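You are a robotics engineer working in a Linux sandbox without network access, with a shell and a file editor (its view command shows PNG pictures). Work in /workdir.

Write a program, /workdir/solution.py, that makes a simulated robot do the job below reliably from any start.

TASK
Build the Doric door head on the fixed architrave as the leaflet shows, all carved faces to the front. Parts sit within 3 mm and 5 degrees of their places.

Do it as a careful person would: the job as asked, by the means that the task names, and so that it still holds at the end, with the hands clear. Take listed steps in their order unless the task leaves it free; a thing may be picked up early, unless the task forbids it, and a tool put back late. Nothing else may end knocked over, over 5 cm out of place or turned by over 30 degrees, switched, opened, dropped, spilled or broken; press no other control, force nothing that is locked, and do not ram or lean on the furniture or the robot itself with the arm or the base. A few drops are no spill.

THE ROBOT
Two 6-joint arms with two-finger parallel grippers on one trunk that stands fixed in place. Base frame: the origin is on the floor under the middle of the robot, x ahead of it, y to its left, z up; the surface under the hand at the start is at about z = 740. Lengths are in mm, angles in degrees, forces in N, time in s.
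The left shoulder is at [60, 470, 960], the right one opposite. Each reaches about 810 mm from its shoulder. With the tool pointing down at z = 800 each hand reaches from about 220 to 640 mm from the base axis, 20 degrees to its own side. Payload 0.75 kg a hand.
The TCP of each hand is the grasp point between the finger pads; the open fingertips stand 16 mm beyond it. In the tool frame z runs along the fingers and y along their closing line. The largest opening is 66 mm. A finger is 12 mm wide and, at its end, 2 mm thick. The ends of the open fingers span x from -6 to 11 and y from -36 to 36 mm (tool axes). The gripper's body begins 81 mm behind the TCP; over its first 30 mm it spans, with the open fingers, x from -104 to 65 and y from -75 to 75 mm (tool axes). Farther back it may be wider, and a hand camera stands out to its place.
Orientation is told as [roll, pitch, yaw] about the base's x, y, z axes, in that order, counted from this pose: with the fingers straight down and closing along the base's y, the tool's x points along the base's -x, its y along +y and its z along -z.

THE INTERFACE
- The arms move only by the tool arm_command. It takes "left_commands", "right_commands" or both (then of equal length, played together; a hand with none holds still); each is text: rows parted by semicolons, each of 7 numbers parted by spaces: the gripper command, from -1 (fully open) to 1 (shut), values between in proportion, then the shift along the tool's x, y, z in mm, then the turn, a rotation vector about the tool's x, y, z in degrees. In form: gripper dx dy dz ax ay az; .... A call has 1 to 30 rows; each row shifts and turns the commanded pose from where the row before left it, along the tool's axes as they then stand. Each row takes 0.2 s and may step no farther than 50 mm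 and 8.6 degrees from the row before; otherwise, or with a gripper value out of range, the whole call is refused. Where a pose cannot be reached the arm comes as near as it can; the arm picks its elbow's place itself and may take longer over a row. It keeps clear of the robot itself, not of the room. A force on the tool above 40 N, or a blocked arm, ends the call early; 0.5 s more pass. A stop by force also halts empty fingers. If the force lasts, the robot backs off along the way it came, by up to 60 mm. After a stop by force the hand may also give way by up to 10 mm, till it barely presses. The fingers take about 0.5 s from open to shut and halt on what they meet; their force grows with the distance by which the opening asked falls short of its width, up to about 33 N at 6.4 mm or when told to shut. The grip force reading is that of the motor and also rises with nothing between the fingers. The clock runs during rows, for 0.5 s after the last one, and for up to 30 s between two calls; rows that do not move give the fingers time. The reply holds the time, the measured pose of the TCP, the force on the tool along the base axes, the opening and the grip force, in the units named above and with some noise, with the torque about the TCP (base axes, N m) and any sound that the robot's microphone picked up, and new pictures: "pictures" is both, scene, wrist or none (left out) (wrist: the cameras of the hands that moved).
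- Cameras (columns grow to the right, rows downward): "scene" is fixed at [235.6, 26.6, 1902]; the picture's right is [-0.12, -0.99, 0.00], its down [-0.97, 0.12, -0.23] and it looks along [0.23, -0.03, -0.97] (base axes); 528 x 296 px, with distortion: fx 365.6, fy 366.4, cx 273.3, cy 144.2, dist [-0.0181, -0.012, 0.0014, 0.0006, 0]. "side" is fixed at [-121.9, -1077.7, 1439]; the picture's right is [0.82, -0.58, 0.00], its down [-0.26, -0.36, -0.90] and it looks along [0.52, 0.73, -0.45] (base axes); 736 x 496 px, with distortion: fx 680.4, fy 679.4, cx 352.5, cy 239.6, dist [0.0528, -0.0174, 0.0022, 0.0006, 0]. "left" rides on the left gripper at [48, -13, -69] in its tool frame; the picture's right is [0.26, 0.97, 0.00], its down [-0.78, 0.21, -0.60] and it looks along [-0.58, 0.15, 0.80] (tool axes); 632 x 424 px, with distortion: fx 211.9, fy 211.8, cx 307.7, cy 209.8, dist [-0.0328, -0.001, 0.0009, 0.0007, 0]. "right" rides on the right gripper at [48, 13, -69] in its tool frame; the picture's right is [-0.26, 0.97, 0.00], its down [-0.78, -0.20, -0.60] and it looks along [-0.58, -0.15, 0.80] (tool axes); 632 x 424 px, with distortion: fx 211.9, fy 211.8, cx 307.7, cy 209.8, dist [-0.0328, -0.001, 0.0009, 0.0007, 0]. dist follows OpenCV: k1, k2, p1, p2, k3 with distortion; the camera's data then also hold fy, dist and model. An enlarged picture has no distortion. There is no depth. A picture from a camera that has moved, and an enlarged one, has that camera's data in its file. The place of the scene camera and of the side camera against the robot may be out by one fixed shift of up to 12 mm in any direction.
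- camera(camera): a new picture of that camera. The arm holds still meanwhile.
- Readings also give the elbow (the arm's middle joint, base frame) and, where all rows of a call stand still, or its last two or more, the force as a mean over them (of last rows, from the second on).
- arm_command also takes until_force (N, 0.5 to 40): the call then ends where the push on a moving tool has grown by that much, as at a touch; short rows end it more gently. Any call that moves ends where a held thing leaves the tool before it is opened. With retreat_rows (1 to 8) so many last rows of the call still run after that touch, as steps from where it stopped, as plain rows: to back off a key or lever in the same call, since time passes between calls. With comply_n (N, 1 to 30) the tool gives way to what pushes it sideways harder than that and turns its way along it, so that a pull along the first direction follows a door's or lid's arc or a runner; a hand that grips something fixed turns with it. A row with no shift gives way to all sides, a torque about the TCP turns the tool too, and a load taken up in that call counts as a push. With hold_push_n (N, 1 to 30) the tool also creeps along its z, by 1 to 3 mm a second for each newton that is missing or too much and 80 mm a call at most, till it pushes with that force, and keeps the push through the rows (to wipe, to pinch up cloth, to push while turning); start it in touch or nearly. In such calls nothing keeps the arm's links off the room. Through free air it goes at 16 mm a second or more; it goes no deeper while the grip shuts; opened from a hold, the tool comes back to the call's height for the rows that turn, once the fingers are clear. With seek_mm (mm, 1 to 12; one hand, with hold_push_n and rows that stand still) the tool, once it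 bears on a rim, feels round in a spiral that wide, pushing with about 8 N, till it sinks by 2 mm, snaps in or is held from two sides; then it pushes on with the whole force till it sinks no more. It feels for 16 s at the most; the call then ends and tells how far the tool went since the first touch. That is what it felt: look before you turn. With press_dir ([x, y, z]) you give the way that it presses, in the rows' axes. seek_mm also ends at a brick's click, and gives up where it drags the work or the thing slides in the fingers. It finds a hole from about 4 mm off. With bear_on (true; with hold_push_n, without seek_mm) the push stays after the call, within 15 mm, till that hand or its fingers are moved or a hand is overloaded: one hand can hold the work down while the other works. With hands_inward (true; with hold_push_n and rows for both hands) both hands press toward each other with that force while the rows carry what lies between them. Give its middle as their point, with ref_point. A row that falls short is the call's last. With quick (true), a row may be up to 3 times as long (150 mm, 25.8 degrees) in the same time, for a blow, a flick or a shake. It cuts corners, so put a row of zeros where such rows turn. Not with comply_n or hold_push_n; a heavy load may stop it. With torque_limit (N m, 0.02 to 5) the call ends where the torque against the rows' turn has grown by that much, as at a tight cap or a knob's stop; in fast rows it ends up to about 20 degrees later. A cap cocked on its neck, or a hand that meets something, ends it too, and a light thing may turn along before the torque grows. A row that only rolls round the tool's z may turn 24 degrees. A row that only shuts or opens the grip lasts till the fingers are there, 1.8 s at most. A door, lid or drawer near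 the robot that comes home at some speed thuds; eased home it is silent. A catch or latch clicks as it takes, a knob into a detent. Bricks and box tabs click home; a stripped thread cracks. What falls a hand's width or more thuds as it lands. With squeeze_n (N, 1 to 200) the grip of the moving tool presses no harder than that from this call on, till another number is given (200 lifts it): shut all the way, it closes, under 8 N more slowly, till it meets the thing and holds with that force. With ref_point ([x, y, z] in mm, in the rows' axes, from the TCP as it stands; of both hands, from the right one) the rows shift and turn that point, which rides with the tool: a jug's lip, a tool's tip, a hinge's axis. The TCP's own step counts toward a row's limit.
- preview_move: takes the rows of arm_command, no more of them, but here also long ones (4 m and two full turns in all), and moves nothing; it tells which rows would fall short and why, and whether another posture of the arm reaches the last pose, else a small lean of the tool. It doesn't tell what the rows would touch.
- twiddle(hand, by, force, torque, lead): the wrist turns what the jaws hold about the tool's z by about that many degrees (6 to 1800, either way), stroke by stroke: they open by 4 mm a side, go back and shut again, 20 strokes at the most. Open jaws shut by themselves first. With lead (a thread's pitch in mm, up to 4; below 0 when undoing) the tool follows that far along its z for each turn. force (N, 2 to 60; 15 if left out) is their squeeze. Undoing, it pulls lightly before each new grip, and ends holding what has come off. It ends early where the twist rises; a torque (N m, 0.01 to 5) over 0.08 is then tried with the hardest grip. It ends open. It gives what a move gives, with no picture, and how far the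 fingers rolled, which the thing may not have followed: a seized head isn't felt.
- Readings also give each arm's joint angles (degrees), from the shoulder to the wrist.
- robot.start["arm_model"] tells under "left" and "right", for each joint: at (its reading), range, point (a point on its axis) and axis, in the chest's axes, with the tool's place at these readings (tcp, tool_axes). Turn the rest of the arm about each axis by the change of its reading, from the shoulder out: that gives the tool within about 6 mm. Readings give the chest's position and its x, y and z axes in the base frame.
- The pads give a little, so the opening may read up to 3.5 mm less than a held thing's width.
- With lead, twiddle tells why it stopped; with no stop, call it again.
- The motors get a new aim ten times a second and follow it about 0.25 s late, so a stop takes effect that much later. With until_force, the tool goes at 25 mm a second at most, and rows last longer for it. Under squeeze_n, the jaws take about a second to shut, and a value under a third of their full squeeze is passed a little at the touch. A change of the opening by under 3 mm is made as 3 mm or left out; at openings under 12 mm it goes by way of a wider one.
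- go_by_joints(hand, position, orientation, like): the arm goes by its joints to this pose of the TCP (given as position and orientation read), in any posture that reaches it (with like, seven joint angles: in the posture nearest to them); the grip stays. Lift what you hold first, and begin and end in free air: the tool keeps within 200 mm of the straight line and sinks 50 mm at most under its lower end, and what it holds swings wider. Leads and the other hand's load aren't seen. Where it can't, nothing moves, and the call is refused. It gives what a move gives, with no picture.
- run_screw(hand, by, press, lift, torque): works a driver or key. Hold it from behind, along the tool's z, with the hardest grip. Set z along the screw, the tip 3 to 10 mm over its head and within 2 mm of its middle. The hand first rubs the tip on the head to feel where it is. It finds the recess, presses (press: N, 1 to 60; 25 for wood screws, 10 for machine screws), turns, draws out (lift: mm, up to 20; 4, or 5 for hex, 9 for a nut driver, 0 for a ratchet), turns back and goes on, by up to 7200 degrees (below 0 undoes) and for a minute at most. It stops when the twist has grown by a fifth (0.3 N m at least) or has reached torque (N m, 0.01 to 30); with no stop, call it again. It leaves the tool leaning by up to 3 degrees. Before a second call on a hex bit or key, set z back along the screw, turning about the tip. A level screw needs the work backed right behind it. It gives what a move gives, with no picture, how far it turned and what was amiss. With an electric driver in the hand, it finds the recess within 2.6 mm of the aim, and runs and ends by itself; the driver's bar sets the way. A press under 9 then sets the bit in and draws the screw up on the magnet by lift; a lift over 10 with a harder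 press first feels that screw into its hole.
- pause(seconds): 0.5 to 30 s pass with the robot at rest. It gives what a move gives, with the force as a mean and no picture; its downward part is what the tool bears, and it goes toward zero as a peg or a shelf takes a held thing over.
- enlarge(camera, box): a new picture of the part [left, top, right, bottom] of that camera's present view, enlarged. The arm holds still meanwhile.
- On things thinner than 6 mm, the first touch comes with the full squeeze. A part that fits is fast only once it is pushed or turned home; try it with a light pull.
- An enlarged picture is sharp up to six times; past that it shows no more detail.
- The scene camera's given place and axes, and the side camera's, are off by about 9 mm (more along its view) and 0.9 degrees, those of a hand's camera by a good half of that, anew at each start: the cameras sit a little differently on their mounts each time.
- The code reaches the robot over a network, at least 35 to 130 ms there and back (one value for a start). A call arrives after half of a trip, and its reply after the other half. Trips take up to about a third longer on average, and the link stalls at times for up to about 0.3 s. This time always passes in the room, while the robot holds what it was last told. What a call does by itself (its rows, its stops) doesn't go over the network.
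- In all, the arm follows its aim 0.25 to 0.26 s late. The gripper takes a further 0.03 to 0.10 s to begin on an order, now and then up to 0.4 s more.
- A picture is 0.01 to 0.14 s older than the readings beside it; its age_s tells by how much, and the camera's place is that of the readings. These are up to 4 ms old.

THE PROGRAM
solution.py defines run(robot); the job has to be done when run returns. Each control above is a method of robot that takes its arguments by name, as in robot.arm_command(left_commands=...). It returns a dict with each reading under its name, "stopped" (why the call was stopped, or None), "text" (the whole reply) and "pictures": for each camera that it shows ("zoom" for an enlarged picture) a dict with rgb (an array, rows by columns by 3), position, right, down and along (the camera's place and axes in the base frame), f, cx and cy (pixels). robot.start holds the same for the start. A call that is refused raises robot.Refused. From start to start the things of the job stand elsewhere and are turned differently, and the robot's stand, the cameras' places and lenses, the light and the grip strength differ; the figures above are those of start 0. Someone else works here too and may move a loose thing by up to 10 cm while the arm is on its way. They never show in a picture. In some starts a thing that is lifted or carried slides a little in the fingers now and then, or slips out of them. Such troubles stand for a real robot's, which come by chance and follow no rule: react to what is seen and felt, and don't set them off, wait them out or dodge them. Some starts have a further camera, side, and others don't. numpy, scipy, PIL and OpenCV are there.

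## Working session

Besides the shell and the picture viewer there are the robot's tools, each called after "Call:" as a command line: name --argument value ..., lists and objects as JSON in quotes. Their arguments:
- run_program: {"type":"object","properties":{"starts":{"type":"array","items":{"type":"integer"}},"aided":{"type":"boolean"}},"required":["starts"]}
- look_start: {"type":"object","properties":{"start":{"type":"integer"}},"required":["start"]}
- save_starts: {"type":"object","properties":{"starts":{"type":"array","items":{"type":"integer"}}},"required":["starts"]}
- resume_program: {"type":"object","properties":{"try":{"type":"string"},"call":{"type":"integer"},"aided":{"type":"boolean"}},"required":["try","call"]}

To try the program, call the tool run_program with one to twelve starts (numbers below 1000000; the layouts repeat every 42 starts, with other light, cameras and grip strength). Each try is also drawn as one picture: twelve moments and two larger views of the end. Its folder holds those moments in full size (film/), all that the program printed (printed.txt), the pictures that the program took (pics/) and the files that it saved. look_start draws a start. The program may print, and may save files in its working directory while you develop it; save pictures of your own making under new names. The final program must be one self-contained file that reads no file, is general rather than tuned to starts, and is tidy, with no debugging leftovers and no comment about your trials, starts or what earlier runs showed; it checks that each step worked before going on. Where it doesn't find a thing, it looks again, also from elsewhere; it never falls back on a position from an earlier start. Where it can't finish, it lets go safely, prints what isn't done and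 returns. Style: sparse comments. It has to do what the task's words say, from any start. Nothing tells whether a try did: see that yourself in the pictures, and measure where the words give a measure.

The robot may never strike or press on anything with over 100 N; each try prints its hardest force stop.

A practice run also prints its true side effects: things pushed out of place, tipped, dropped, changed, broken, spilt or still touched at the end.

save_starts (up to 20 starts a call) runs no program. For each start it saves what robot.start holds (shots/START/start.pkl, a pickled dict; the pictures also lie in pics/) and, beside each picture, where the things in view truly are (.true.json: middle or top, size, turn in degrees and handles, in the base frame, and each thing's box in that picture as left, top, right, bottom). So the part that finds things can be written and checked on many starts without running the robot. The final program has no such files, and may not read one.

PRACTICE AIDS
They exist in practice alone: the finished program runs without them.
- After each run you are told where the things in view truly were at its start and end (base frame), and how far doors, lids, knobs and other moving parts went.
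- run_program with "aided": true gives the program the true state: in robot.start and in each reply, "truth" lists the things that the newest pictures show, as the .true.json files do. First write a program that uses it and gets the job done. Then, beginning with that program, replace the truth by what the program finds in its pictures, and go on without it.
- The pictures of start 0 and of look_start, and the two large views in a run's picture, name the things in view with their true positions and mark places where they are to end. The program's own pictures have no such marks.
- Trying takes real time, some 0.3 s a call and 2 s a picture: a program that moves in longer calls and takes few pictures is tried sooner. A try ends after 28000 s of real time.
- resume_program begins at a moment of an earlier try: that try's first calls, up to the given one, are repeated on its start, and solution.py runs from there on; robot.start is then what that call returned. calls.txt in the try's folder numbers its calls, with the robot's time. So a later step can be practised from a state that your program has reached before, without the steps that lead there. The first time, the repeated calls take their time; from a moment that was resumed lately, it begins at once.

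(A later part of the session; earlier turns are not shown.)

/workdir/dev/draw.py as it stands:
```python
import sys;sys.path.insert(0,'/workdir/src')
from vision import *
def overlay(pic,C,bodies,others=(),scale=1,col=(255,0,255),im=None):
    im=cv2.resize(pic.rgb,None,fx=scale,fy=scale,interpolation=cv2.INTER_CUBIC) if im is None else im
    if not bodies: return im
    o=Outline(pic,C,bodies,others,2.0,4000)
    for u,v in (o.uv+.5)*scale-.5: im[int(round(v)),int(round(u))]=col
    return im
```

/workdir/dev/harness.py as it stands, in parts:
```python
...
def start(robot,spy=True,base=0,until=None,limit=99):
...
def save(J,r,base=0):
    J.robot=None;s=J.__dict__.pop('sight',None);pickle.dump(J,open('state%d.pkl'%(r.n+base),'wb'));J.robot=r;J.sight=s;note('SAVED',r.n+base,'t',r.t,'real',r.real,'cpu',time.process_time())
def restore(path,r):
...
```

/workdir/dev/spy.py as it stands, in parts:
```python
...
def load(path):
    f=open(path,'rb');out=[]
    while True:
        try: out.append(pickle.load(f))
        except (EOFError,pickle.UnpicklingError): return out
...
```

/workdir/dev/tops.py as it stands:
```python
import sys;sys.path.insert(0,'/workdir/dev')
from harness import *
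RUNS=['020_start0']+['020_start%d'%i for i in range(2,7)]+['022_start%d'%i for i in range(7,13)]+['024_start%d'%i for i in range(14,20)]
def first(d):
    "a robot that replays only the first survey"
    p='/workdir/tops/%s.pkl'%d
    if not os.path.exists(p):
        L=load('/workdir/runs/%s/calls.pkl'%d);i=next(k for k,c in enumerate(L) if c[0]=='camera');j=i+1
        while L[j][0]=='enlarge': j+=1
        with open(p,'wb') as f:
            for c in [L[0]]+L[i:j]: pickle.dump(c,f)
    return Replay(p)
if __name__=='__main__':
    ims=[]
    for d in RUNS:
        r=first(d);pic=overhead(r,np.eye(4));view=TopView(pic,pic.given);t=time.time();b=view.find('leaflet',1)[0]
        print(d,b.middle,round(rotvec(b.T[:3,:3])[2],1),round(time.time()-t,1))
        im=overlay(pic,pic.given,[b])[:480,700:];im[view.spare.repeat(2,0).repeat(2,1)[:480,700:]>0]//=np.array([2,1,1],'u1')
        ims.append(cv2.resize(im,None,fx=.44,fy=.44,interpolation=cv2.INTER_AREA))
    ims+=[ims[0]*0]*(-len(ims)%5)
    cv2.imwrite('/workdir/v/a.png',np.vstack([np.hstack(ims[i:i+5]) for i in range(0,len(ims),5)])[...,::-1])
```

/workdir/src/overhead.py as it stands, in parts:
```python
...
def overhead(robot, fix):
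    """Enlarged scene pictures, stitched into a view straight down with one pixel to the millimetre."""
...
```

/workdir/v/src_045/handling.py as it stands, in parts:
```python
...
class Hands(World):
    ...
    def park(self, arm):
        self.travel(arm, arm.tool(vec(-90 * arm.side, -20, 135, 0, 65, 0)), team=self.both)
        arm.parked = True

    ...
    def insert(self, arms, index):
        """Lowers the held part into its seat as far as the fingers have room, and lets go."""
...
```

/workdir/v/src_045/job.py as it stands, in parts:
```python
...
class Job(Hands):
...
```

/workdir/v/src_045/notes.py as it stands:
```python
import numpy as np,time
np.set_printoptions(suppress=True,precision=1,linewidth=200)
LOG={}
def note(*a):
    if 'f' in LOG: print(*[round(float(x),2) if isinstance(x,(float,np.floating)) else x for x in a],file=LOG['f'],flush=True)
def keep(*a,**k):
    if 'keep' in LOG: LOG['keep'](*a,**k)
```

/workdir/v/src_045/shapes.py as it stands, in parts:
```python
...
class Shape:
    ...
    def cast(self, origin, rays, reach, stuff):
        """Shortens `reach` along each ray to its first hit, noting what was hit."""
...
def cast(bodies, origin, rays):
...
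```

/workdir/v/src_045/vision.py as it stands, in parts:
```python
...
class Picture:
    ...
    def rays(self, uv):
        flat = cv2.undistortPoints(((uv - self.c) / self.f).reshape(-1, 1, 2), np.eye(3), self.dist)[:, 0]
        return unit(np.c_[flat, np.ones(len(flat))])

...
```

View /workdir/v/b.png

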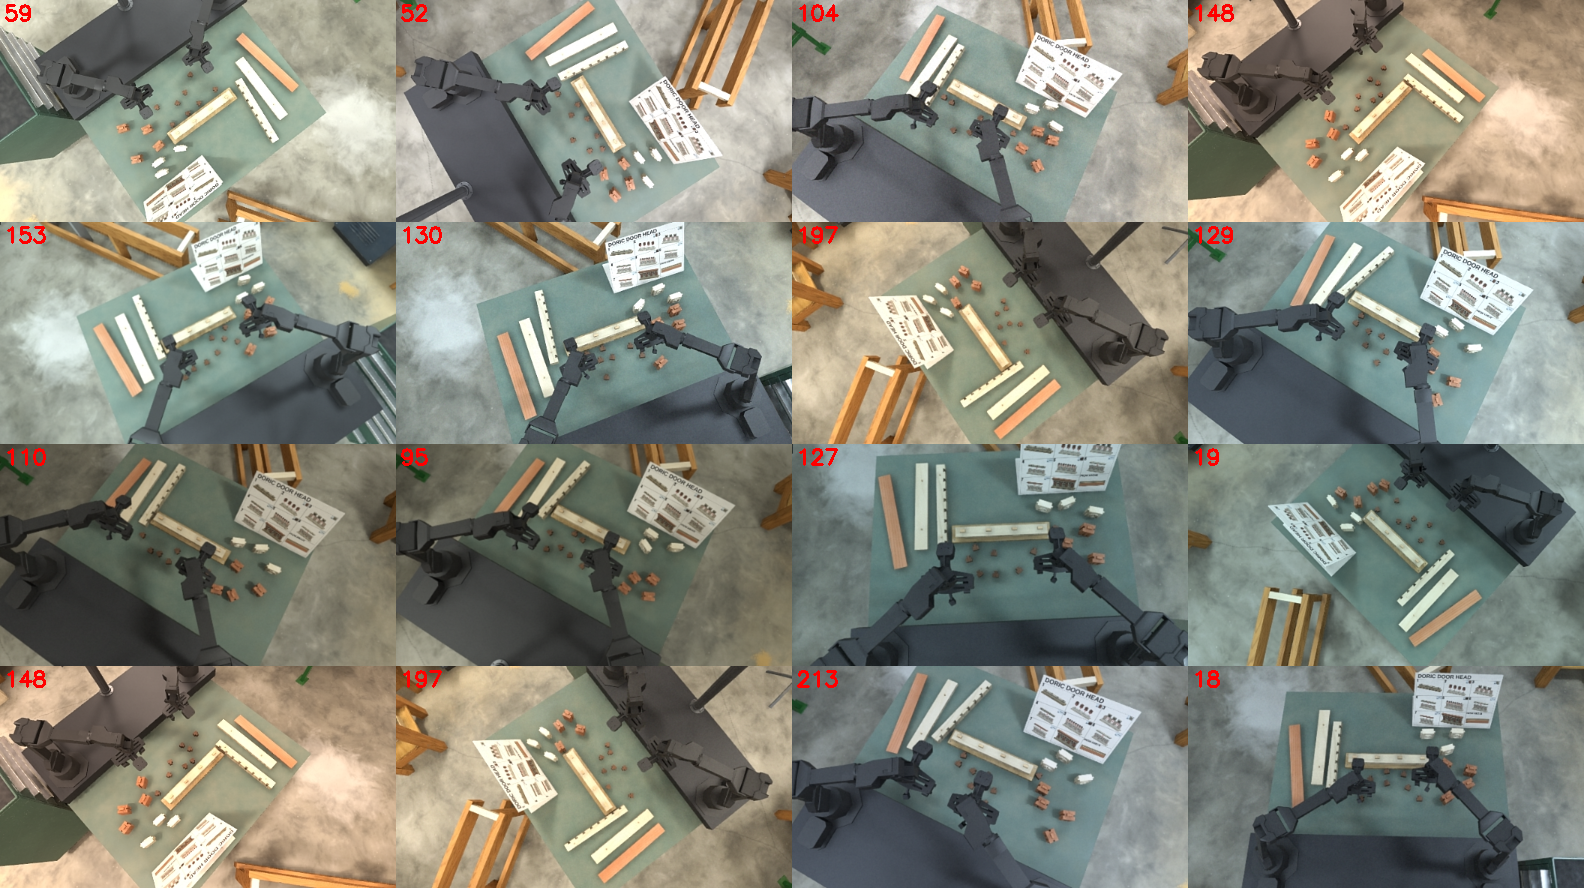

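```bash
cd /workdir && cat dev/surveys.py; cat dev/spy.py; cat > solution.py <<'E'
import sys;sys.path.insert(0,'/workdir/dev')
from harness import *
def run(robot):
    r=start(robot);J=Job(r)
    for arm in J.both: J.park(arm)
    overhead(r,J.fix)
    save(J,r)
E
python - <<'E'
import numpy as np
r=np.load('/workdir/v/expo.npy');np.set_printoptions(suppress=True,precision=0,linewidth=200)
print(r[np.argsort(-(r[:,1]+2*r[:,3]))[:16]][:,:6].astype(int))
print(r[np.argsort(-r[:,2])[:12]][:,:6].astype(int))
E
```

```text
import sys;sys.path.insert(0,'/workdir/dev')
from tops import *
import json,glob,io,re
runs=sorted(sum([[os.path.basename(p) for p in glob.glob('/workdir/runs/'+a) if os.path.exists(p+'/calls.pkl')] for a in sys.argv[1:]],[])) or [f[:-4] for f in sorted(os.listdir('/workdir/tops')) if 'start' in f]
for d in runs:
    notes.LOG['f']=f=io.StringIO();t=time.process_time()
    r=first(d);J=Job(r);J.first_survey();s=int(d.split('start')[1])
    T=json.load(open(glob.glob('/workdir/shots/%d/pics/*scene*.true.json'%(s%42))[0]))['things'] if os.path.exists('/workdir/shots/%d'%(s%42)) else []
    e=[min((b.middle-t['centre'] for b in J.parts(t['name'].split()[-1])),key=norm)[:2] for t in T]
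    F=re.findall(r'found (\w+) ([\d.]+)',f.getvalue());half=len(F)//2
    low=' '.join('%s%d/%d'%(k[:3],*[100*min([float(v) for n,v in part if n==k] or [0]) for part in (F[:half],F[half:])]) for k in TINTS)
    print(d,[len(J.parts(k)) for k in COUNTS]==list(COUNTS.values()),T and np.round([*np.mean(e,0),norm(e-np.mean(e,0)).max()]),low,[round(J.parts(k)[0].facing) for k in('corona','crown')],round(time.process_time()-t),flush=True)
import sys,pickle,time;sys.path.insert(0,'/workdir/src');sys.path.insert(0,'/workdir/dev')
import numpy as np
np.set_printoptions(suppress=True,precision=2,linewidth=200)
class Spy:
    "records every call and reply"
    def __init__(s,robot,name='calls.pkl'):
        s.r=robot;s.start=robot.start;s.Refused=robot.Refused;s.f=open(name,'wb');s.n=0;s.t=0;s.real=0;pickle.dump(('start',{},robot.start),s.f)
    def __getattr__(s,k):
        def call(**a):
            t=time.time();r=getattr(s.r,k)(**a);s.real+=time.time()-t;s.n+=1;s.t=r.get('t',s.t);s.last=r;pickle.dump((k,a,r),s.f);s.f.flush();return r
        return call
def load(path):
    f=open(path,'rb');out=[]
    while True:
        try: out.append(pickle.load(f))
        except (EOFError,pickle.UnpicklingError): return out
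class Replay:
    class Refused(Exception): pass
    def __init__(s,path): s.L=load(path);s.start=s.L[0][2];s.n=0;s.t=0;s.real=0
    def seek(s,k):
        while s.L[s.n+1][0]!=k: s.n+=1
    def __getattr__(s,k):
        def call(**a):
            s.n+=1;assert s.L[s.n][0]==k,(s.n,k,s.L[s.n][0]);return s.L[s.n][2]
        return call
[[148 146   9  11 -19   8]
 [ 59 157   6  -1 -10   8]
 [197 138   6   7 -19  11]
 [ 52 149   6   1  -6   8]
 [104 146   6   0  -5  15]
 [146 137   3   0 -11   7]
 [ 65 138   4   0 -11   6]
 [194 120   1   7 -14  13]
 [ 45 134   2   0  -4  10]
 [ 89 134   3   0 -11   6]
 [ 48 128   1   3 -15   7]
 [ 16 128   0   2 -10   8]
 [229 113   1   9 -19  12]
 [184 125   2   2 -16  14]
 [153 142   2  -5  -7   6]
 [144 131   2  -1 -11  14]]
[[148 146   9  11 -19   8]
 [ 52 149   6   1  -6   8]
 [ 59 157   6  -1 -10   8]
 [104 146   6   0  -5  15]
 [197 138   6   7 -19  11]
 [149 131   5  -2  -8  11]
 [ 65 138   4   0 -11   6]
 [ 87 122   3   0  -4   7]
 [ 89 134   3   0 -11   6]
 [146 137   3   0 -11   7]
 [189 133   3  -6 -11  11]
 [153 142   2  -5  -7   6]]
```

Call:
run_program --starts '[148,197,104,149,153,146,229,110,127,144]'

```text
start 148: the program ran to its end; ended at 13 s after 18 calls; force stops 0; side effects: none; picture: runs/056_start148/film.png
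truly, at the start (base frame, mm): grooved triglyph middle [383.0, -246.0, 779.0], turned -54.0 degrees; grooved triglyph middle [429.0, -414.0, 779.0], turned -129.0 degrees; grooved triglyph middle [473.0, -300.0, 779.0], turned -70.0 degrees; grooved triglyph middle [509.0, -467.0, 779.0], turned -82.0 degrees; rosette panel middle [607.0, -320.0, 773.0], turned -93.0 degrees; rosette panel middle [644.0, -436.0, 773.0], turned -101.0 degrees; rosette panel middle [667.0, -274.0, 773.0], turned -92.0 degrees; slotted dentil band middle [733.0, 238.0, 762.0], turned 1.0 degrees; dovetailed dentil middle [385.0, 192.0, 751.0], turned -90.0 degrees; dovetailed dentil middle [379.0, 78.0, 751.0], turned -83.0 degrees; dovetailed dentil middle [431.0, 92.0, 751.0], turned -66.0 degrees; dovetailed dentil middle [404.0, -49.0, 751.0], turned -112.0 degrees; dovetailed dentil middle [496.0, 47.0, 751.0], turned -109.0 degrees; dovetailed dentil middle [487.0, -7.0, 751.0], turned -107.0 degrees; dovetailed dentil middle [457.0, -108.0, 751.0], turned -66.0 degrees; dovetailed dentil middle [488.0, -228.0, 751.0], turned -59.0 degrees
truly, at the end (base frame, mm): grooved triglyph middle [383.0, -246.0, 779.0], turned -54.0 degrees; grooved triglyph middle [429.0, -414.0, 779.0], turned -129.0 degrees; grooved triglyph middle [473.0, -300.0, 779.0], turned -70.0 degrees; grooved triglyph middle [509.0, -467.0, 779.0], turned -82.0 degrees; rosette panel middle [607.0, -320.0, 773.0], turned -93.0 degrees; rosette panel middle [644.0, -436.0, 773.0], turned -101.0 degrees; rosette panel middle [667.0, -274.0, 773.0], turned -92.0 degrees; slotted dentil band middle [733.0, 238.0, 762.0], turned 1.0 degrees; dovetailed dentil middle [385.0, 192.0, 751.0], turned -90.0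 degrees; dovetailed dentil middle [379.0, 78.0, 751.0], turned -83.0 degrees; dovetailed dentil middle [431.0, 92.0, 751.0], turned -66.0 degrees; dovetailed dentil middle [404.0, -49.0, 751.0], turned -112.0 degrees; dovetailed dentil middle [496.0, 47.0, 751.0], turned -109.0 degrees; dovetailed dentil middle [487.0, -7.0, 751.0], turned -107.0 degrees; dovetailed dentil middle [457.0, -108.0, 751.0], turned -66.0 degrees; dovetailed dentil middle [488.0, -228.0, 751.0], turned -59.0 degrees

start 197: the program ran to its end; ended at 13 s after 17 calls; force stops 0; side effects: none; picture: runs/056_start197/film.png
truly, at the start (base frame, mm): grooved triglyph middle [430.0, -303.0, 779.0], turned -53.0 degrees; grooved triglyph middle [440.0, -422.0, 779.0], turned -64.0 degrees; grooved triglyph middle [590.0, -287.0, 779.0], turned -96.0 degrees; grooved triglyph middle [524.0, -399.0, 779.0], turned -84.0 degrees; rosette panel middle [669.0, -272.0, 773.0], turned -61.0 degrees; rosette panel middle [614.0, -414.0, 773.0], turned -73.0 degrees; rosette panel middle [708.0, -399.0, 773.0], turned -58.0 degrees; slotted dentil band middle [691.0, 226.0, 762.0], turned -2.0 degrees; dovetailed dentil middle [417.0, 197.0, 751.0], turned -124.0 degrees; dovetailed dentil middle [352.0, 42.0, 751.0], turned -92.0 degrees; dovetailed dentil middle [402.0, 0.0, 751.0], turned -80.0 degrees; dovetailed dentil middle [497.0, 75.0, 751.0], turned -113.0 degrees; dovetailed dentil middle [462.0, -16.0, 751.0], turned -75.0 degrees; dovetailed dentil middle [427.0, -93.0, 751.0], turned -62.0 degrees; dovetailed dentil middle [365.0, -88.0, 751.0], turned -89.0 degrees; dovetailed dentil middle [350.0, -137.0, 751.0], turned -125.0 degrees
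truly, at the end (base frame, mm): grooved triglyph middle [430.0, -303.0, 779.0], turned -53.0 degrees; grooved triglyph middle [440.0, -422.0, 779.0], turned -64.0 degrees; grooved triglyph middle [590.0, -287.0, 779.0], turned -96.0 degrees; grooved triglyph middle [524.0, -399.0, 779.0], turned -84.0 degrees; rosette panel middle [669.0, -272.0, 773.0], turned -61.0 degrees; rosette panel middle [614.0, -414.0, 773.0], turned -73.0 degrees; rosette panel middle [708.0, -399.0, 773.0], turned -58.0 degrees; slotted dentil band middle [691.0, 226.0, 762.0], turned -2.0 degrees; dovetailed dentil middle [417.0, 197.0, 751.0], turned -124.0 degrees; dovetailed dentil middle [352.0, 42.0, 751.0], turned -92.0 degrees; dovetailed dentil middle [402.0, 0.0, 751.0], turned -80.0 degrees; dovetailed dentil middle [497.0, 75.0, 751.0], turned -113.0 degrees; dovetailed dentil middle [462.0, -16.0, 751.0], turned -75.0 degrees; dovetailed dentil middle [427.0, -93.0, 751.0], turned -62.0 degrees; dovetailed dentil middle [365.0, -88.0, 751.0], turned -89.0 degrees; dovetailed dentil middle [350.0, -137.0, 751.0], turned -125.0 degrees

start 104: the program ran to its end; ended at 14 s after 19 calls; force stops 0; side effects: none; picture: runs/056_start104/film.png
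truly, at the start (base frame, mm): grooved triglyph middle [447.0, -291.0, 779.0], turned -94.0 degrees; grooved triglyph middle [411.0, -395.0, 779.0], turned -129.0 degrees; grooved triglyph middle [561.0, -325.0, 779.0], turned -75.0 degrees; grooved triglyph middle [555.0, -408.0, 779.0], turned -75.0 degrees; rosette panel middle [653.0, -246.0, 773.0], turned -80.0 degrees; rosette panel middle [625.0, -392.0, 773.0], turned -95.0 degrees; rosette panel middle [717.0, -324.0, 773.0], turned -80.0 degrees; slotted dentil band middle [595.0, 267.0, 762.0], turned 2.0 degrees; dovetailed dentil middle [493.0, 194.0, 751.0], turned -82.0 degrees; dovetailed dentil middle [366.0, 54.0, 751.0], turned -115.0 degrees; dovetailed dentil middle [489.0, 143.0, 751.0], turned -78.0 degrees; dovetailed dentil middle [398.0, -24.0, 751.0], turned -108.0 degrees; dovetailed dentil middle [489.0, -34.0, 751.0], turned -90.0 degrees; dovetailed dentil middle [396.0, -110.0, 751.0], turned -73.0 degrees; dovetailed dentil middle [459.0, -105.0, 751.0], turned -123.0 degrees; dovetailed dentil middle [501.0, -221.0, 751.0], turned -78.0 degrees
truly, at the end (base frame, mm): grooved triglyph middle [447.0, -291.0, 779.0], turned -94.0 degrees; grooved triglyph middle [411.0, -395.0, 779.0], turned -129.0 degrees; grooved triglyph middle [561.0, -325.0, 779.0], turned -75.0 degrees; grooved triglyph middle [555.0, -408.0, 779.0], turned -75.0 degrees; rosette panel middle [653.0, -246.0, 773.0], turned -80.0 degrees; rosette panel middle [625.0, -392.0, 773.0], turned -95.0 degrees; rosette panel middle [717.0, -324.0, 773.0], turned -80.0 degrees; slotted dentil band middle [595.0, 267.0, 762.0], turned 2.0 degrees; dovetailed dentil middle [493.0, 194.0, 751.0], turned -82.0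 degrees; dovetailed dentil middle [366.0, 54.0, 751.0], turned -115.0 degrees; dovetailed dentil middle [489.0, 143.0, 751.0], turned -78.0 degrees; dovetailed dentil middle [398.0, -24.0, 751.0], turned -108.0 degrees; dovetailed dentil middle [489.0, -34.0, 751.0], turned -90.0 degrees; dovetailed dentil middle [396.0, -110.0, 751.0], turned -73.0 degrees; dovetailed dentil middle [459.0, -105.0, 751.0], turned -123.0 degrees; dovetailed dentil middle [501.0, -221.0, 751.0], turned -78.0 degrees

start 149: the program ran to its end; ended at 14 s after 21 calls; force stops 0; side effects: none; picture: runs/056_start149/film.png
truly, at the start (base frame, mm): grooved triglyph middle [379.0, -302.0, 779.0], turned -100.0 degrees; grooved triglyph middle [441.0, -434.0, 779.0], turned -94.0 degrees; grooved triglyph middle [532.0, -285.0, 779.0], turned -69.0 degrees; grooved triglyph middle [561.0, -455.0, 779.0], turned -91.0 degrees; rosette panel middle [632.0, -272.0, 773.0], turned -109.0 degrees; rosette panel middle [626.0, -415.0, 773.0], turned -111.0 degrees; rosette panel middle [702.0, -372.0, 773.0], turned -82.0 degrees; slotted dentil band middle [693.0, 228.0, 762.0], turned -8.0 degrees; dovetailed dentil middle [353.0, 88.0, 751.0], turned -89.0 degrees; dovetailed dentil middle [394.0, 25.0, 751.0], turned -89.0 degrees; dovetailed dentil middle [497.0, 110.0, 751.0], turned -107.0 degrees; dovetailed dentil middle [493.0, 0.0, 751.0], turned -102.0 degrees; dovetailed dentil middle [401.0, -23.0, 751.0], turned -74.0 degrees; dovetailed dentil middle [496.0, -82.0, 751.0], turned -65.0 degrees; dovetailed dentil middle [352.0, -91.0, 751.0], turned -99.0 degrees; dovetailed dentil middle [462.0, -171.0, 751.0], turned -104.0 degrees
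truly, at the end (base frame, mm): grooved triglyph middle [379.0, -302.0, 779.0], turned -100.0 degrees; grooved triglyph middle [441.0, -434.0, 779.0], turned -94.0 degrees; grooved triglyph middle [532.0, -285.0, 779.0], turned -69.0 degrees; grooved triglyph middle [561.0, -455.0, 779.0], turned -91.0 degrees; rosette panel middle [632.0, -272.0, 773.0], turned -109.0 degrees; rosette panel middle [626.0, -415.0, 773.0], turned -111.0 degrees; rosette panel middle [702.0, -372.0, 773.0], turned -82.0 degrees; slotted dentil band middle [693.0, 228.0, 762.0], turned -8.0 degrees; dovetailed dentil middle [353.0, 88.0, 751.0], turned -89.0 degrees; dovetailed dentil middle [394.0, 25.0, 751.0], turned -89.0 degrees; dovetailed dentil middle [497.0, 110.0, 751.0], turned -107.0 degrees; dovetailed dentil middle [493.0, 0.0, 751.0], turned -102.0 degrees; dovetailed dentil middle [401.0, -23.0, 751.0], turned -74.0 degrees; dovetailed dentil middle [496.0, -82.0, 751.0], turned -65.0 degrees; dovetailed dentil middle [352.0, -91.0, 751.0], turned -99.0 degrees; dovetailed dentil middle [462.0, -171.0, 751.0], turned -104.0 degrees

start 153: the program ran to its end; ended at 13 s after 17 calls; force stops 0; side effects: none; picture: runs/056_start153/film.png
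truly, at the start (base frame, mm): grooved triglyph middle [326.0, -206.0, 779.0], turned -56.0 degrees; grooved triglyph middle [357.0, -357.0, 779.0], turned -108.0 degrees; grooved triglyph middle [500.0, -311.0, 779.0], turned -128.0 degrees; grooved triglyph middle [510.0, -449.0, 779.0], turned -57.0 degrees; rosette panel middle [610.0, -327.0, 773.0], turned -91.0 degrees; rosette panel middle [621.0, -448.0, 773.0], turned -92.0 degrees; rosette panel middle [705.0, -401.0, 773.0], turned -103.0 degrees; slotted dentil band middle [718.0, 225.0, 762.0], turned -3.0 degrees; dovetailed dentil middle [366.0, 171.0, 751.0], turned -89.0 degrees; dovetailed dentil middle [385.0, 111.0, 751.0], turned -106.0 degrees; dovetailed dentil middle [383.0, 33.0, 751.0], turned -96.0 degrees; dovetailed dentil middle [402.0, -45.0, 751.0], turned -76.0 degrees; dovetailed dentil middle [490.0, -57.0, 751.0], turned -108.0 degrees; dovetailed dentil middle [507.0, -155.0, 751.0], turned -51.0 degrees; dovetailed dentil middle [404.0, -174.0, 751.0], turned -74.0 degrees; dovetailed dentil middle [451.0, -117.0, 751.0], turned -71.0 degrees
truly, at the end (base frame, mm): grooved triglyph middle [326.0, -206.0, 779.0], turned -56.0 degrees; grooved triglyph middle [357.0, -357.0, 779.0], turned -108.0 degrees; grooved triglyph middle [500.0, -311.0, 779.0], turned -128.0 degrees; grooved triglyph middle [510.0, -449.0, 779.0], turned -57.0 degrees; rosette panel middle [610.0, -327.0, 773.0], turned -91.0 degrees; rosette panel middle [621.0, -448.0, 773.0], turned -92.0 degrees; rosette panel middle [705.0, -401.0, 773.0], turned -103.0 degrees; slotted dentil band middle [718.0, 225.0, 762.0], turned -3.0 degrees; dovetailed dentil middle [366.0, 171.0, 751.0], turned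 -89.0 degrees; dovetailed dentil middle [385.0, 111.0, 751.0], turned -106.0 degrees; dovetailed dentil middle [383.0, 33.0, 751.0], turned -96.0 degrees; dovetailed dentil middle [402.0, -45.0, 751.0], turned -76.0 degrees; dovetailed dentil middle [490.0, -57.0, 751.0], turned -108.0 degrees; dovetailed dentil middle [507.0, -155.0, 751.0], turned -51.0 degrees; dovetailed dentil middle [404.0, -174.0, 751.0], turned -74.0 degrees; dovetailed dentil middle [451.0, -117.0, 751.0], turned -71.0 degrees

start 146: the program ran to its end; ended at 14 s after 17 calls; force stops 0; side effects: none; picture: runs/056_start146/film.png
truly, at the start (base frame, mm): grooved triglyph middle [447.0, -291.0, 779.0], turned -94.0 degrees; grooved triglyph middle [411.0, -395.0, 779.0], turned -129.0 degrees; grooved triglyph middle [561.0, -325.0, 779.0], turned -75.0 degrees; grooved triglyph middle [555.0, -408.0, 779.0], turned -75.0 degrees; rosette panel middle [653.0, -246.0, 773.0], turned -80.0 degrees; rosette panel middle [625.0, -392.0, 773.0], turned -95.0 degrees; rosette panel middle [717.0, -324.0, 773.0], turned -80.0 degrees; slotted dentil band middle [595.0, 267.0, 762.0], turned 2.0 degrees; dovetailed dentil middle [493.0, 194.0, 751.0], turned -82.0 degrees; dovetailed dentil middle [366.0, 54.0, 751.0], turned -115.0 degrees; dovetailed dentil middle [489.0, 143.0, 751.0], turned -78.0 degrees; dovetailed dentil middle [398.0, -24.0, 751.0], turned -108.0 degrees; dovetailed dentil middle [489.0, -34.0, 751.0], turned -90.0 degrees; dovetailed dentil middle [396.0, -110.0, 751.0], turned -73.0 degrees; dovetailed dentil middle [459.0, -105.0, 751.0], turned -123.0 degrees; dovetailed dentil middle [501.0, -221.0, 751.0], turned -78.0 degrees
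truly, at the end (base frame, mm): grooved triglyph middle [447.0, -291.0, 779.0], turned -94.0 degrees; grooved triglyph middle [411.0, -395.0, 779.0], turned -129.0 degrees; grooved triglyph middle [561.0, -325.0, 779.0], turned -75.0 degrees; grooved triglyph middle [555.0, -408.0, 779.0], turned -75.0 degrees; rosette panel middle [653.0, -246.0, 773.0], turned -80.0 degrees; rosette panel middle [625.0, -392.0, 773.0], turned -95.0 degrees; rosette panel middle [717.0, -324.0, 773.0], turned -80.0 degrees; slotted dentil band middle [595.0, 267.0, 762.0], turned 2.0 degrees; dovetailed dentil middle [493.0, 194.0, 751.0], turned -82.0 degrees; dovetailed dentil middle [366.0, 54.0, 751.0], turned -115.0 degrees; dovetailed dentil middle [489.0, 143.0, 751.0], turned -78.0 degrees; dovetailed dentil middle [398.0, -24.0, 751.0], turned -108.0 degrees; dovetailed dentil middle [489.0, -34.0, 751.0], turned -90.0 degrees; dovetailed dentil middle [396.0, -110.0, 751.0], turned -73.0 degrees; dovetailed dentil middle [459.0, -105.0, 751.0], turned -123.0 degrees; dovetailed dentil middle [501.0, -221.0, 751.0], turned -78.0 degrees

start 229: the program ran to its end; ended at 13 s after 16 calls; force stops 0; side effects: none; picture: runs/056_start229/film.png
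truly, at the start (base frame, mm): grooved triglyph middle [377.0, -287.0, 779.0], turned -74.0 degrees; grooved triglyph middle [440.0, -320.0, 779.0], turned -92.0 degrees; grooved triglyph middle [556.0, -327.0, 779.0], turned -128.0 degrees; grooved triglyph middle [585.0, -434.0, 779.0], turned -80.0 degrees; rosette panel middle [627.0, -264.0, 773.0], turned -85.0 degrees; rosette panel middle [654.0, -433.0, 773.0], turned -98.0 degrees; rosette panel middle [700.0, -264.0, 773.0], turned -46.0 degrees; slotted dentil band middle [598.0, 250.0, 762.0], turned -2.0 degrees; dovetailed dentil middle [388.0, 180.0, 751.0], turned -107.0 degrees; dovetailed dentil middle [362.0, 60.0, 751.0], turned -68.0 degrees; dovetailed dentil middle [400.0, -30.0, 751.0], turned -89.0 degrees; dovetailed dentil middle [464.0, 86.0, 751.0], turned -93.0 degrees; dovetailed dentil middle [453.0, -22.0, 751.0], turned -63.0 degrees; dovetailed dentil middle [472.0, -82.0, 751.0], turned -55.0 degrees; dovetailed dentil middle [389.0, -178.0, 751.0], turned -125.0 degrees; dovetailed dentil middle [507.0, -222.0, 751.0], turned -116.0 degrees
truly, at the end (base frame, mm): grooved triglyph middle [377.0, -287.0, 779.0], turned -74.0 degrees; grooved triglyph middle [440.0, -320.0, 779.0], turned -92.0 degrees; grooved triglyph middle [556.0, -327.0, 779.0], turned -128.0 degrees; grooved triglyph middle [585.0, -434.0, 779.0], turned -80.0 degrees; rosette panel middle [627.0, -264.0, 773.0], turned -85.0 degrees; rosette panel middle [654.0, -433.0, 773.0], turned -98.0 degrees; rosette panel middle [700.0, -264.0, 773.0], turned -46.0 degrees; slotted dentil band middle [598.0, 250.0, 762.0], turned -2.0 degrees; dovetailed dentil middle [388.0, 180.0, 751.0], turned -107.0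 degrees; dovetailed dentil middle [362.0, 60.0, 751.0], turned -68.0 degrees; dovetailed dentil middle [400.0, -30.0, 751.0], turned -89.0 degrees; dovetailed dentil middle [464.0, 86.0, 751.0], turned -93.0 degrees; dovetailed dentil middle [453.0, -22.0, 751.0], turned -63.0 degrees; dovetailed dentil middle [472.0, -82.0, 751.0], turned -55.0 degrees; dovetailed dentil middle [389.0, -178.0, 751.0], turned -125.0 degrees; dovetailed dentil middle [507.0, -222.0, 751.0], turned -116.0 degrees

start 110: the program ran to its end; ended at 14 s after 18 calls; force stops 0; side effects: none; picture: runs/056_start110/film.png
truly, at the start (base frame, mm): grooved triglyph middle [399.0, -277.0, 779.0], turned -75.0 degrees; grooved triglyph middle [413.0, -355.0, 779.0], turned -126.0 degrees; grooved triglyph middle [549.0, -306.0, 779.0], turned -102.0 degrees; grooved triglyph middle [500.0, -455.0, 779.0], turned -109.0 degrees; rosette panel middle [662.0, -255.0, 773.0], turned -68.0 degrees; rosette panel middle [626.0, -469.0, 773.0], turned -84.0 degrees; rosette panel middle [690.0, -370.0, 773.0], turned -61.0 degrees; slotted dentil band middle [707.0, 234.0, 762.0], turned 0.0 degrees; dovetailed dentil middle [456.0, 201.0, 751.0], turned -106.0 degrees; dovetailed dentil middle [406.0, 118.0, 751.0], turned -90.0 degrees; dovetailed dentil middle [415.0, 67.0, 751.0], turned -121.0 degrees; dovetailed dentil middle [404.0, 5.0, 751.0], turned -59.0 degrees; dovetailed dentil middle [475.0, -5.0, 751.0], turned -122.0 degrees; dovetailed dentil middle [445.0, -92.0, 751.0], turned -70.0 degrees; dovetailed dentil middle [411.0, -144.0, 751.0], turned -64.0 degrees; dovetailed dentil middle [457.0, -196.0, 751.0], turned -104.0 degrees
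truly, at the end (base frame, mm): grooved triglyph middle [399.0, -277.0, 779.0], turned -75.0 degrees; grooved triglyph middle [413.0, -355.0, 779.0], turned -126.0 degrees; grooved triglyph middle [549.0, -306.0, 779.0], turned -102.0 degrees; grooved triglyph middle [500.0, -455.0, 779.0], turned -109.0 degrees; rosette panel middle [662.0, -255.0, 773.0], turned -68.0 degrees; rosette panel middle [626.0, -469.0, 773.0], turned -84.0 degrees; rosette panel middle [690.0, -370.0, 773.0], turned -61.0 degrees; slotted dentil band middle [707.0, 234.0, 762.0], turned 0.0 degrees; dovetailed dentil middle [456.0, 201.0, 751.0], turned -106.0 degrees; dovetailed dentil middle [406.0, 118.0, 751.0], turned -90.0 degrees; dovetailed dentil middle [415.0, 67.0, 751.0], turned -121.0 degrees; dovetailed dentil middle [404.0, 5.0, 751.0], turned -59.0 degrees; dovetailed dentil middle [475.0, -5.0, 751.0], turned -122.0 degrees; dovetailed dentil middle [445.0, -92.0, 751.0], turned -70.0 degrees; dovetailed dentil middle [411.0, -144.0, 751.0], turned -64.0 degrees; dovetailed dentil middle [457.0, -196.0, 751.0], turned -104.0 degrees

start 127: the program ran to its end; ended at 14 s after 19 calls; force stops 0; side effects: none; picture: runs/056_start127/film.png
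truly, at the start (base frame, mm): grooved triglyph middle [406.0, -343.0, 779.0], turned -90.0 degrees; grooved triglyph middle [424.0, -435.0, 779.0], turned -100.0 degrees; grooved triglyph middle [499.0, -303.0, 779.0], turned -105.0 degrees; grooved triglyph middle [558.0, -408.0, 779.0], turned -108.0 degrees; rosette panel middle [677.0, -221.0, 773.0], turned -110.0 degrees; rosette panel middle [640.0, -450.0, 773.0], turned -103.0 degrees; rosette panel middle [687.0, -328.0, 773.0], turned -70.0 degrees; slotted dentil band middle [703.0, 250.0, 762.0], turned 1.0 degrees; dovetailed dentil middle [385.0, 85.0, 751.0], turned -56.0 degrees; dovetailed dentil middle [379.0, 13.0, 751.0], turned -97.0 degrees; dovetailed dentil middle [452.0, 131.0, 751.0], turned -78.0 degrees; dovetailed dentil middle [505.0, 100.0, 751.0], turned -76.0 degrees; dovetailed dentil middle [475.0, 17.0, 751.0], turned -96.0 degrees; dovetailed dentil middle [393.0, -90.0, 751.0], turned -50.0 degrees; dovetailed dentil middle [475.0, -164.0, 751.0], turned -116.0 degrees; dovetailed dentil middle [579.0, -271.0, 751.0], turned -56.0 degrees
truly, at the end (base frame, mm): grooved triglyph middle [406.0, -343.0, 779.0], turned -90.0 degrees; grooved triglyph middle [424.0, -435.0, 779.0], turned -100.0 degrees; grooved triglyph middle [499.0, -303.0, 779.0], turned -105.0 degrees; grooved triglyph middle [558.0, -408.0, 779.0], turned -108.0 degrees; rosette panel middle [677.0, -221.0, 773.0], turned -110.0 degrees; rosette panel middle [640.0, -450.0, 773.0], turned -103.0 degrees; rosette panel middle [687.0, -328.0, 773.0], turned -70.0 degrees; slotted dentil band middle [703.0, 250.0, 762.0], turned 1.0 degrees; dovetailed dentil middle [385.0, 85.0, 751.0], turned -56.0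 degrees; dovetailed dentil middle [379.0, 13.0, 751.0], turned -97.0 degrees; dovetailed dentil middle [452.0, 131.0, 751.0], turned -78.0 degrees; dovetailed dentil middle [505.0, 100.0, 751.0], turned -76.0 degrees; dovetailed dentil middle [475.0, 17.0, 751.0], turned -96.0 degrees; dovetailed dentil middle [393.0, -90.0, 751.0], turned -50.0 degrees; dovetailed dentil middle [475.0, -164.0, 751.0], turned -116.0 degrees; dovetailed dentil middle [579.0, -271.0, 751.0], turned -56.0 degrees

start 144: the program ran to its end; ended at 13 s after 18 calls; force stops 0; side effects: none; picture: runs/056_start144/film.png
truly, at the start (base frame, mm): grooved triglyph middle [373.0, -311.0, 779.0], turned -56.0 degrees; grooved triglyph middle [442.0, -413.0, 779.0], turned -65.0 degrees; grooved triglyph middle [543.0, -308.0, 779.0], turned -128.0 degrees; grooved triglyph middle [517.0, -433.0, 779.0], turned -103.0 degrees; rosette panel middle [717.0, -220.0, 773.0], turned -88.0 degrees; rosette panel middle [627.0, -320.0, 773.0], turned -72.0 degrees; rosette panel middle [723.0, -375.0, 773.0], turned -91.0 degrees; slotted dentil band middle [578.0, 265.0, 762.0], turned -1.0 degrees; dovetailed dentil middle [368.0, 112.0, 751.0], turned -123.0 degrees; dovetailed dentil middle [494.0, 145.0, 751.0], turned -90.0 degrees; dovetailed dentil middle [472.0, 72.0, 751.0], turned -88.0 degrees; dovetailed dentil middle [515.0, -10.0, 751.0], turned -80.0 degrees; dovetailed dentil middle [452.0, -12.0, 751.0], turned -72.0 degrees; dovetailed dentil middle [500.0, -99.0, 751.0], turned -100.0 degrees; dovetailed dentil middle [431.0, -121.0, 751.0], turned -116.0 degrees; dovetailed dentil middle [375.0, -177.0, 751.0], turned -90.0 degrees
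truly, at the end (base frame, mm): grooved triglyph middle [373.0, -311.0, 779.0], turned -56.0 degrees; grooved triglyph middle [442.0, -413.0, 779.0], turned -65.0 degrees; grooved triglyph middle [543.0, -308.0, 779.0], turned -128.0 degrees; grooved triglyph middle [517.0, -433.0, 779.0], turned -103.0 degrees; rosette panel middle [717.0, -220.0, 773.0], turned -88.0 degrees; rosette panel middle [627.0, -320.0, 773.0], turned -72.0 degrees; rosette panel middle [723.0, -375.0, 773.0], turned -91.0 degrees; slotted dentil band middle [578.0, 265.0, 762.0], turned -1.0 degrees; dovetailed dentil middle [368.0, 112.0, 751.0], turned -123.0 degrees; dovetailed dentil middle [494.0, 145.0, 751.0], turned -90.0 degrees; dovetailed dentil middle [472.0, 72.0, 751.0], turned -88.0 degrees; dovetailed dentil middle [515.0, -10.0, 751.0], turned -80.0 degrees; dovetailed dentil middle [452.0, -12.0, 751.0], turned -72.0 degrees; dovetailed dentil middle [500.0, -99.0, 751.0], turned -100.0 degrees; dovetailed dentil middle [431.0, -121.0, 751.0], turned -116.0 degrees; dovetailed dentil middle [375.0, -177.0, 751.0], turned -90.0 degrees
```

```bash
cd /workdir && cp -r src v/src_049 && cat dev/tops.py && (python dev/surveys.py '056_*' 049_start59 049_start52 2>&1 | cut -c1-200)
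```

```text
import sys;sys.path.insert(0,'/workdir/dev')
from harness import *
RUNS=['020_start0']+['020_start%d'%i for i in range(2,7)]+['022_start%d'%i for i in range(7,13)]+['024_start%d'%i for i in range(14,20)]
def first(d):
    "a robot that replays only the first survey"
    p='/workdir/tops/%s.pkl'%d
    if not os.path.exists(p):
        L=load('/workdir/runs/%s/calls.pkl'%d);i=next(k for k,c in enumerate(L) if c[0]=='camera');j=i+1
        while L[j][0]=='enlarge': j+=1
        with open(p,'wb') as f:
            for c in [L[0]]+L[i:j]: pickle.dump(c,f)
    return Replay(p)
if __name__=='__main__':
    ims=[]
    for d in RUNS:
        r=first(d);pic=overhead(r,np.eye(4));view=TopView(pic,pic.given);t=time.time();b=view.find('leaflet',1)[0]
        print(d,b.middle,round(rotvec(b.T[:3,:3])[2],1),round(time.time()-t,1))
        im=overlay(pic,pic.given,[b])[:480,700:];im[view.spare.repeat(2,0).repeat(2,1)[:480,700:]>0]//=np.array([2,1,1],'u1')
        ims.append(cv2.resize(im,None,fx=.44,fy=.44,interpolation=cv2.INTER_AREA))
    ims+=[ims[0]*0]*(-len(ims)%5)
    cv2.imwrite('/workdir/v/a.png',np.vstack([np.hstack(ims[i:i+5]) for i in range(0,len(ims),5)])[...,::-1])
049_start52 True [-0.  1.  2.] lea53/53 arc66/69 cor56/57 ban56/57 cro41/42 tri32/31 pan54/52 den28/28 [41, 53] 19
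Traceback (most recent call last):
  File "/workdir/dev/surveys.py", line 12, in <module>
    print(d,[len(J.parts(k)) for k in COUNTS]==list(COUNTS.values()),T and np.round([*np.mean(e,0),norm(e-np.mean(e,0)).max()]),low,[round(J.parts(k)[0].facing) for k in('corona','crown')],round(time.
                                                                                                                                           ~~~~~~~~~~^^^
IndexError: list index out of range
```

```bash
cd /workdir && python - <<'E'
import cv2,numpy as np,glob
for d in ('049_start59','056_start148','056_start197','056_start104','056_start153'):
    fs=sorted(glob.glob('runs/%s/pics/0[0-2][0-9]_zoom.png'%d))[:13]
    a=np.vstack([cv2.imread(f)[...,::-1].reshape(-1,3) for f in fs])
    print(d)
    for c in range(3): print('  ',(1000*np.bincount(a[:,c],minlength=256)[236:]/len(a)).round().astype(int))
E
```

```text
049_start59
   [  2   2   2   2   2   2   2   2   2   2   2   2   2   2   3   3   4   6
  27 114]
   [  3   3   3   3   3   3   3   3   3   3   4   4   4   4   4   5   5   6
  27 102]
   [ 5  5  5  3  3  2  2  2  2  2  2  2  2  2  2  3  3  4 16 49]
056_start148
   [  4   4   4   3   3   3   3   3   4   3   3   3   3   4   4   4   4   7
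  33 142]
   [ 2  2  2  2  2  3  3  3  4  5  5  6  6  5  4  3  3  3 14 57]
   [3 3 2 2 1 1 1 1 1 1 1 1 1 1 1 2 2 2 3 5]
056_start197
   [ 2  2  2  2  2  2  2  2  2  2  2  2  2  2  2  2  4  8 13 47]
   [3 3 4 5 6 6 6 5 5 4 3 2 1 1 1 1 1 1 1 4]
   [0 0 0 0 0 0 0 0 0 0 0 0 0 0 0 0 0 0 0 0]
056_start104
   [ 1  1  1  1  1  1  1  1  1  1  1  1  1  1  2  3  5  6  7 34]
   [ 0  1  0  1  1  1  1  1  1  1  1  1  1  1  2  3  4  5  6 24]
   [ 2  2  1  1  1  1  1  1  1  1  1  1  1  1  1  1  2  2  2 11]
056_start153
   [ 3  3  2  2  2  3  3  3  2  1  1  1  1  1  1  1  1  2  5 14]
   [ 1  1  1  1  2  3  3  4  4  3  2  2  1  1  1  1  1  2  5 19]
   [5 4 3 3 3 2 2 2 2 1 1 1 1 1 1 1 0 0 0 0]
```

```bash
cd /workdir && sed -i "s/while L\[j\]\[0\]=='enlarge'/while j<len(L) and L[j][0]=='enlarge'/" dev/tops.py && export OMP_NUM_THREADS=1 OPENBLAS_NUM_THREADS=1; time python dev/surveys.py '056_*' 2>&1 | cut -c1-200
```

```text
056_start104 True [-4.  1.  3.] lea36/37 arc54/57 cor61/65 ban52/60 cro38/40 tri39/42 pan44/44 den32/33 [53, 69] [0, 8]
056_start110 True [-8. -7.  4.] lea35/36 arc53/56 cor70/75 ban60/66 cro42/52 tri39/37 pan56/56 den34/36 [35, 75] [2, -3]
056_start127 True [-4.  5.  3.] lea41/41 arc51/59 cor63/74 ban56/66 cro65/70 tri41/41 pan56/57 den27/28 [33, 43] [0, 11]
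056_start144 True [ 7. -1.  1.] lea52/53 arc56/64 cor66/71 ban59/70 cro0/19 tri31/35 pan48/51 den30/28 [32, 38] [0, 10]
056_start146 True [8. 3. 4.] lea43/45 arc48/65 cor69/73 ban55/68 cro42/44 tri28/36 pan49/55 den27/26 [35, 50] [1, 8]
056_start148 the architrave and its parts are not to be seen
056_start149 True [ 1. -7.  2.] lea36/36 arc55/60 cor77/79 ban67/68 cro43/42 tri42/44 pan56/61 den30/32 [37, 60] [0, -13]
056_start153 True [-14.  19.   4.] lea36/37 arc55/60 cor43/42 ban49/56 cro68/72 tri40/42 pan59/57 den28/30 [27, 33] [0, 6]
056_start197 True [12.  4.  9.] lea48/51 arc42/64 cor43/48 ban38/50 cro47/67 tri26/35 pan19/21 den28/28 [29, 41] [4, 5]
056_start229 True [ -3. -14.  11.] lea38/38 arc52/53 cor65/67 ban59/62 cro38/41 tri38/39 pan43/44 den28/28 [41, 69] [-2, -13]
real	1m50.792s
user	3m15.408s
sys	0m0.654s
```

```bash
cd /workdir && cat > dev/colours.py <<'E'
import sys;sys.path.insert(0,'/workdir/dev')
from tops import *
import glob
# colours by material in hand and scene pictures, against the table's
names='TABLE CREAM TAN BRICK WALNUT'.split()
def stats(rgb,stuff):
    L=np.log(cv2.GaussianBlur(rgb.astype('f4')+6,(0,0),1.0));ok=cv2.dilate(rgb.max(2),np.ones((5,5)))<245
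    out={}
    for m in range(5):
        k=(cv2.erode((stuff==m).astype('u1'),np.ones((5,5)))>0)&ok
        if k.sum()>50: out[m]=np.c_[L[k][:,0]-L[k][:,1],L[k][:,1]-L[k][:,2],L[k][:,1]]
    if 0 not in out: return {}
    t=np.median(out[0],0);return {m:v-t*(m>0) for m,v in out.items()}
for d in sys.argv[1:]:
    J=restore(sorted(glob.glob('/workdir/runs/%s/state*.pkl'%d),key=lambda p:int(p.split('state')[-1][:-4]))[0],None)
    r=first(d);pic=overhead(r,J.fix);C=pic.given
    uv=np.argwhere(np.ones(pic.rgb.shape[:2]))[:,::-1].astype(float)
    stuff=cast(J.bodies,C[:3,3],pic.rays(uv)@C[:3,:3].T)[1].reshape(pic.rgb.shape[:2])
    s=stats(np.clip(pic.rgb/0.8,0,255).astype('u1'),stuff)
    print(d,' | '.join('%s %s'%(names[m][:3],' '.join('%d..%d'%tuple(100*np.percentile(v[:,c],[10,90])) for c in range(3))) for m,v in s.items()))
E
python dev/colours.py 049_start91 049_start53 049_start54 049_start55 049_start56 049_start58 049_start60 049_start61 048_start42 048_start51
```

```text
049_start91 TAB -14..-10 9..12 455..480 | CRE 16..18 3..7 20..60 | TAN 25..29 16..25 -19..30 | BRI 44..52 16..26 -44..21 | WAL 35..40 10..15 -63..-24
049_start53 TAB -22..-18 3..5 460..482 | CRE 17..20 4..9 1..58 | TAN 26..30 16..25 -34..28 | BRI 45..53 14..26 -67..19 | WAL 34..40 9..15 -79..-26Traceback (most recent call last):
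  File "/workdir/dev/colours.py", line 16, in <module>
    r=first(d);pic=overhead(r,J.fix);C=pic.given
                   ~~~~~~~~^^^^^^^^^
  File "/workdir/src/overhead.py", line 24, in overhead
    views.append(robot.enlarge(camera='scene', box=[*corner.tolist(), *(corner + tile).astype(int).tolist()])['pictures']['zoom'])
                 ~~~~~~~~~~~~~^^^^^^^^^^^^^^^^^^^^^^^^^^^^^^^^^^^^^^^^^^^^^^^^^^^^^^^^^^^^^^^^^^^^^^^^^^^^^^^
  File "/workdir/dev/spy.py", line 24, in call
    s.n+=1;assert s.L[s.n][0]==k,(s.n,k,s.L[s.n][0]);return s.L[s.n][2]
                  ~~~^^^^^
IndexError: list index out of range
```

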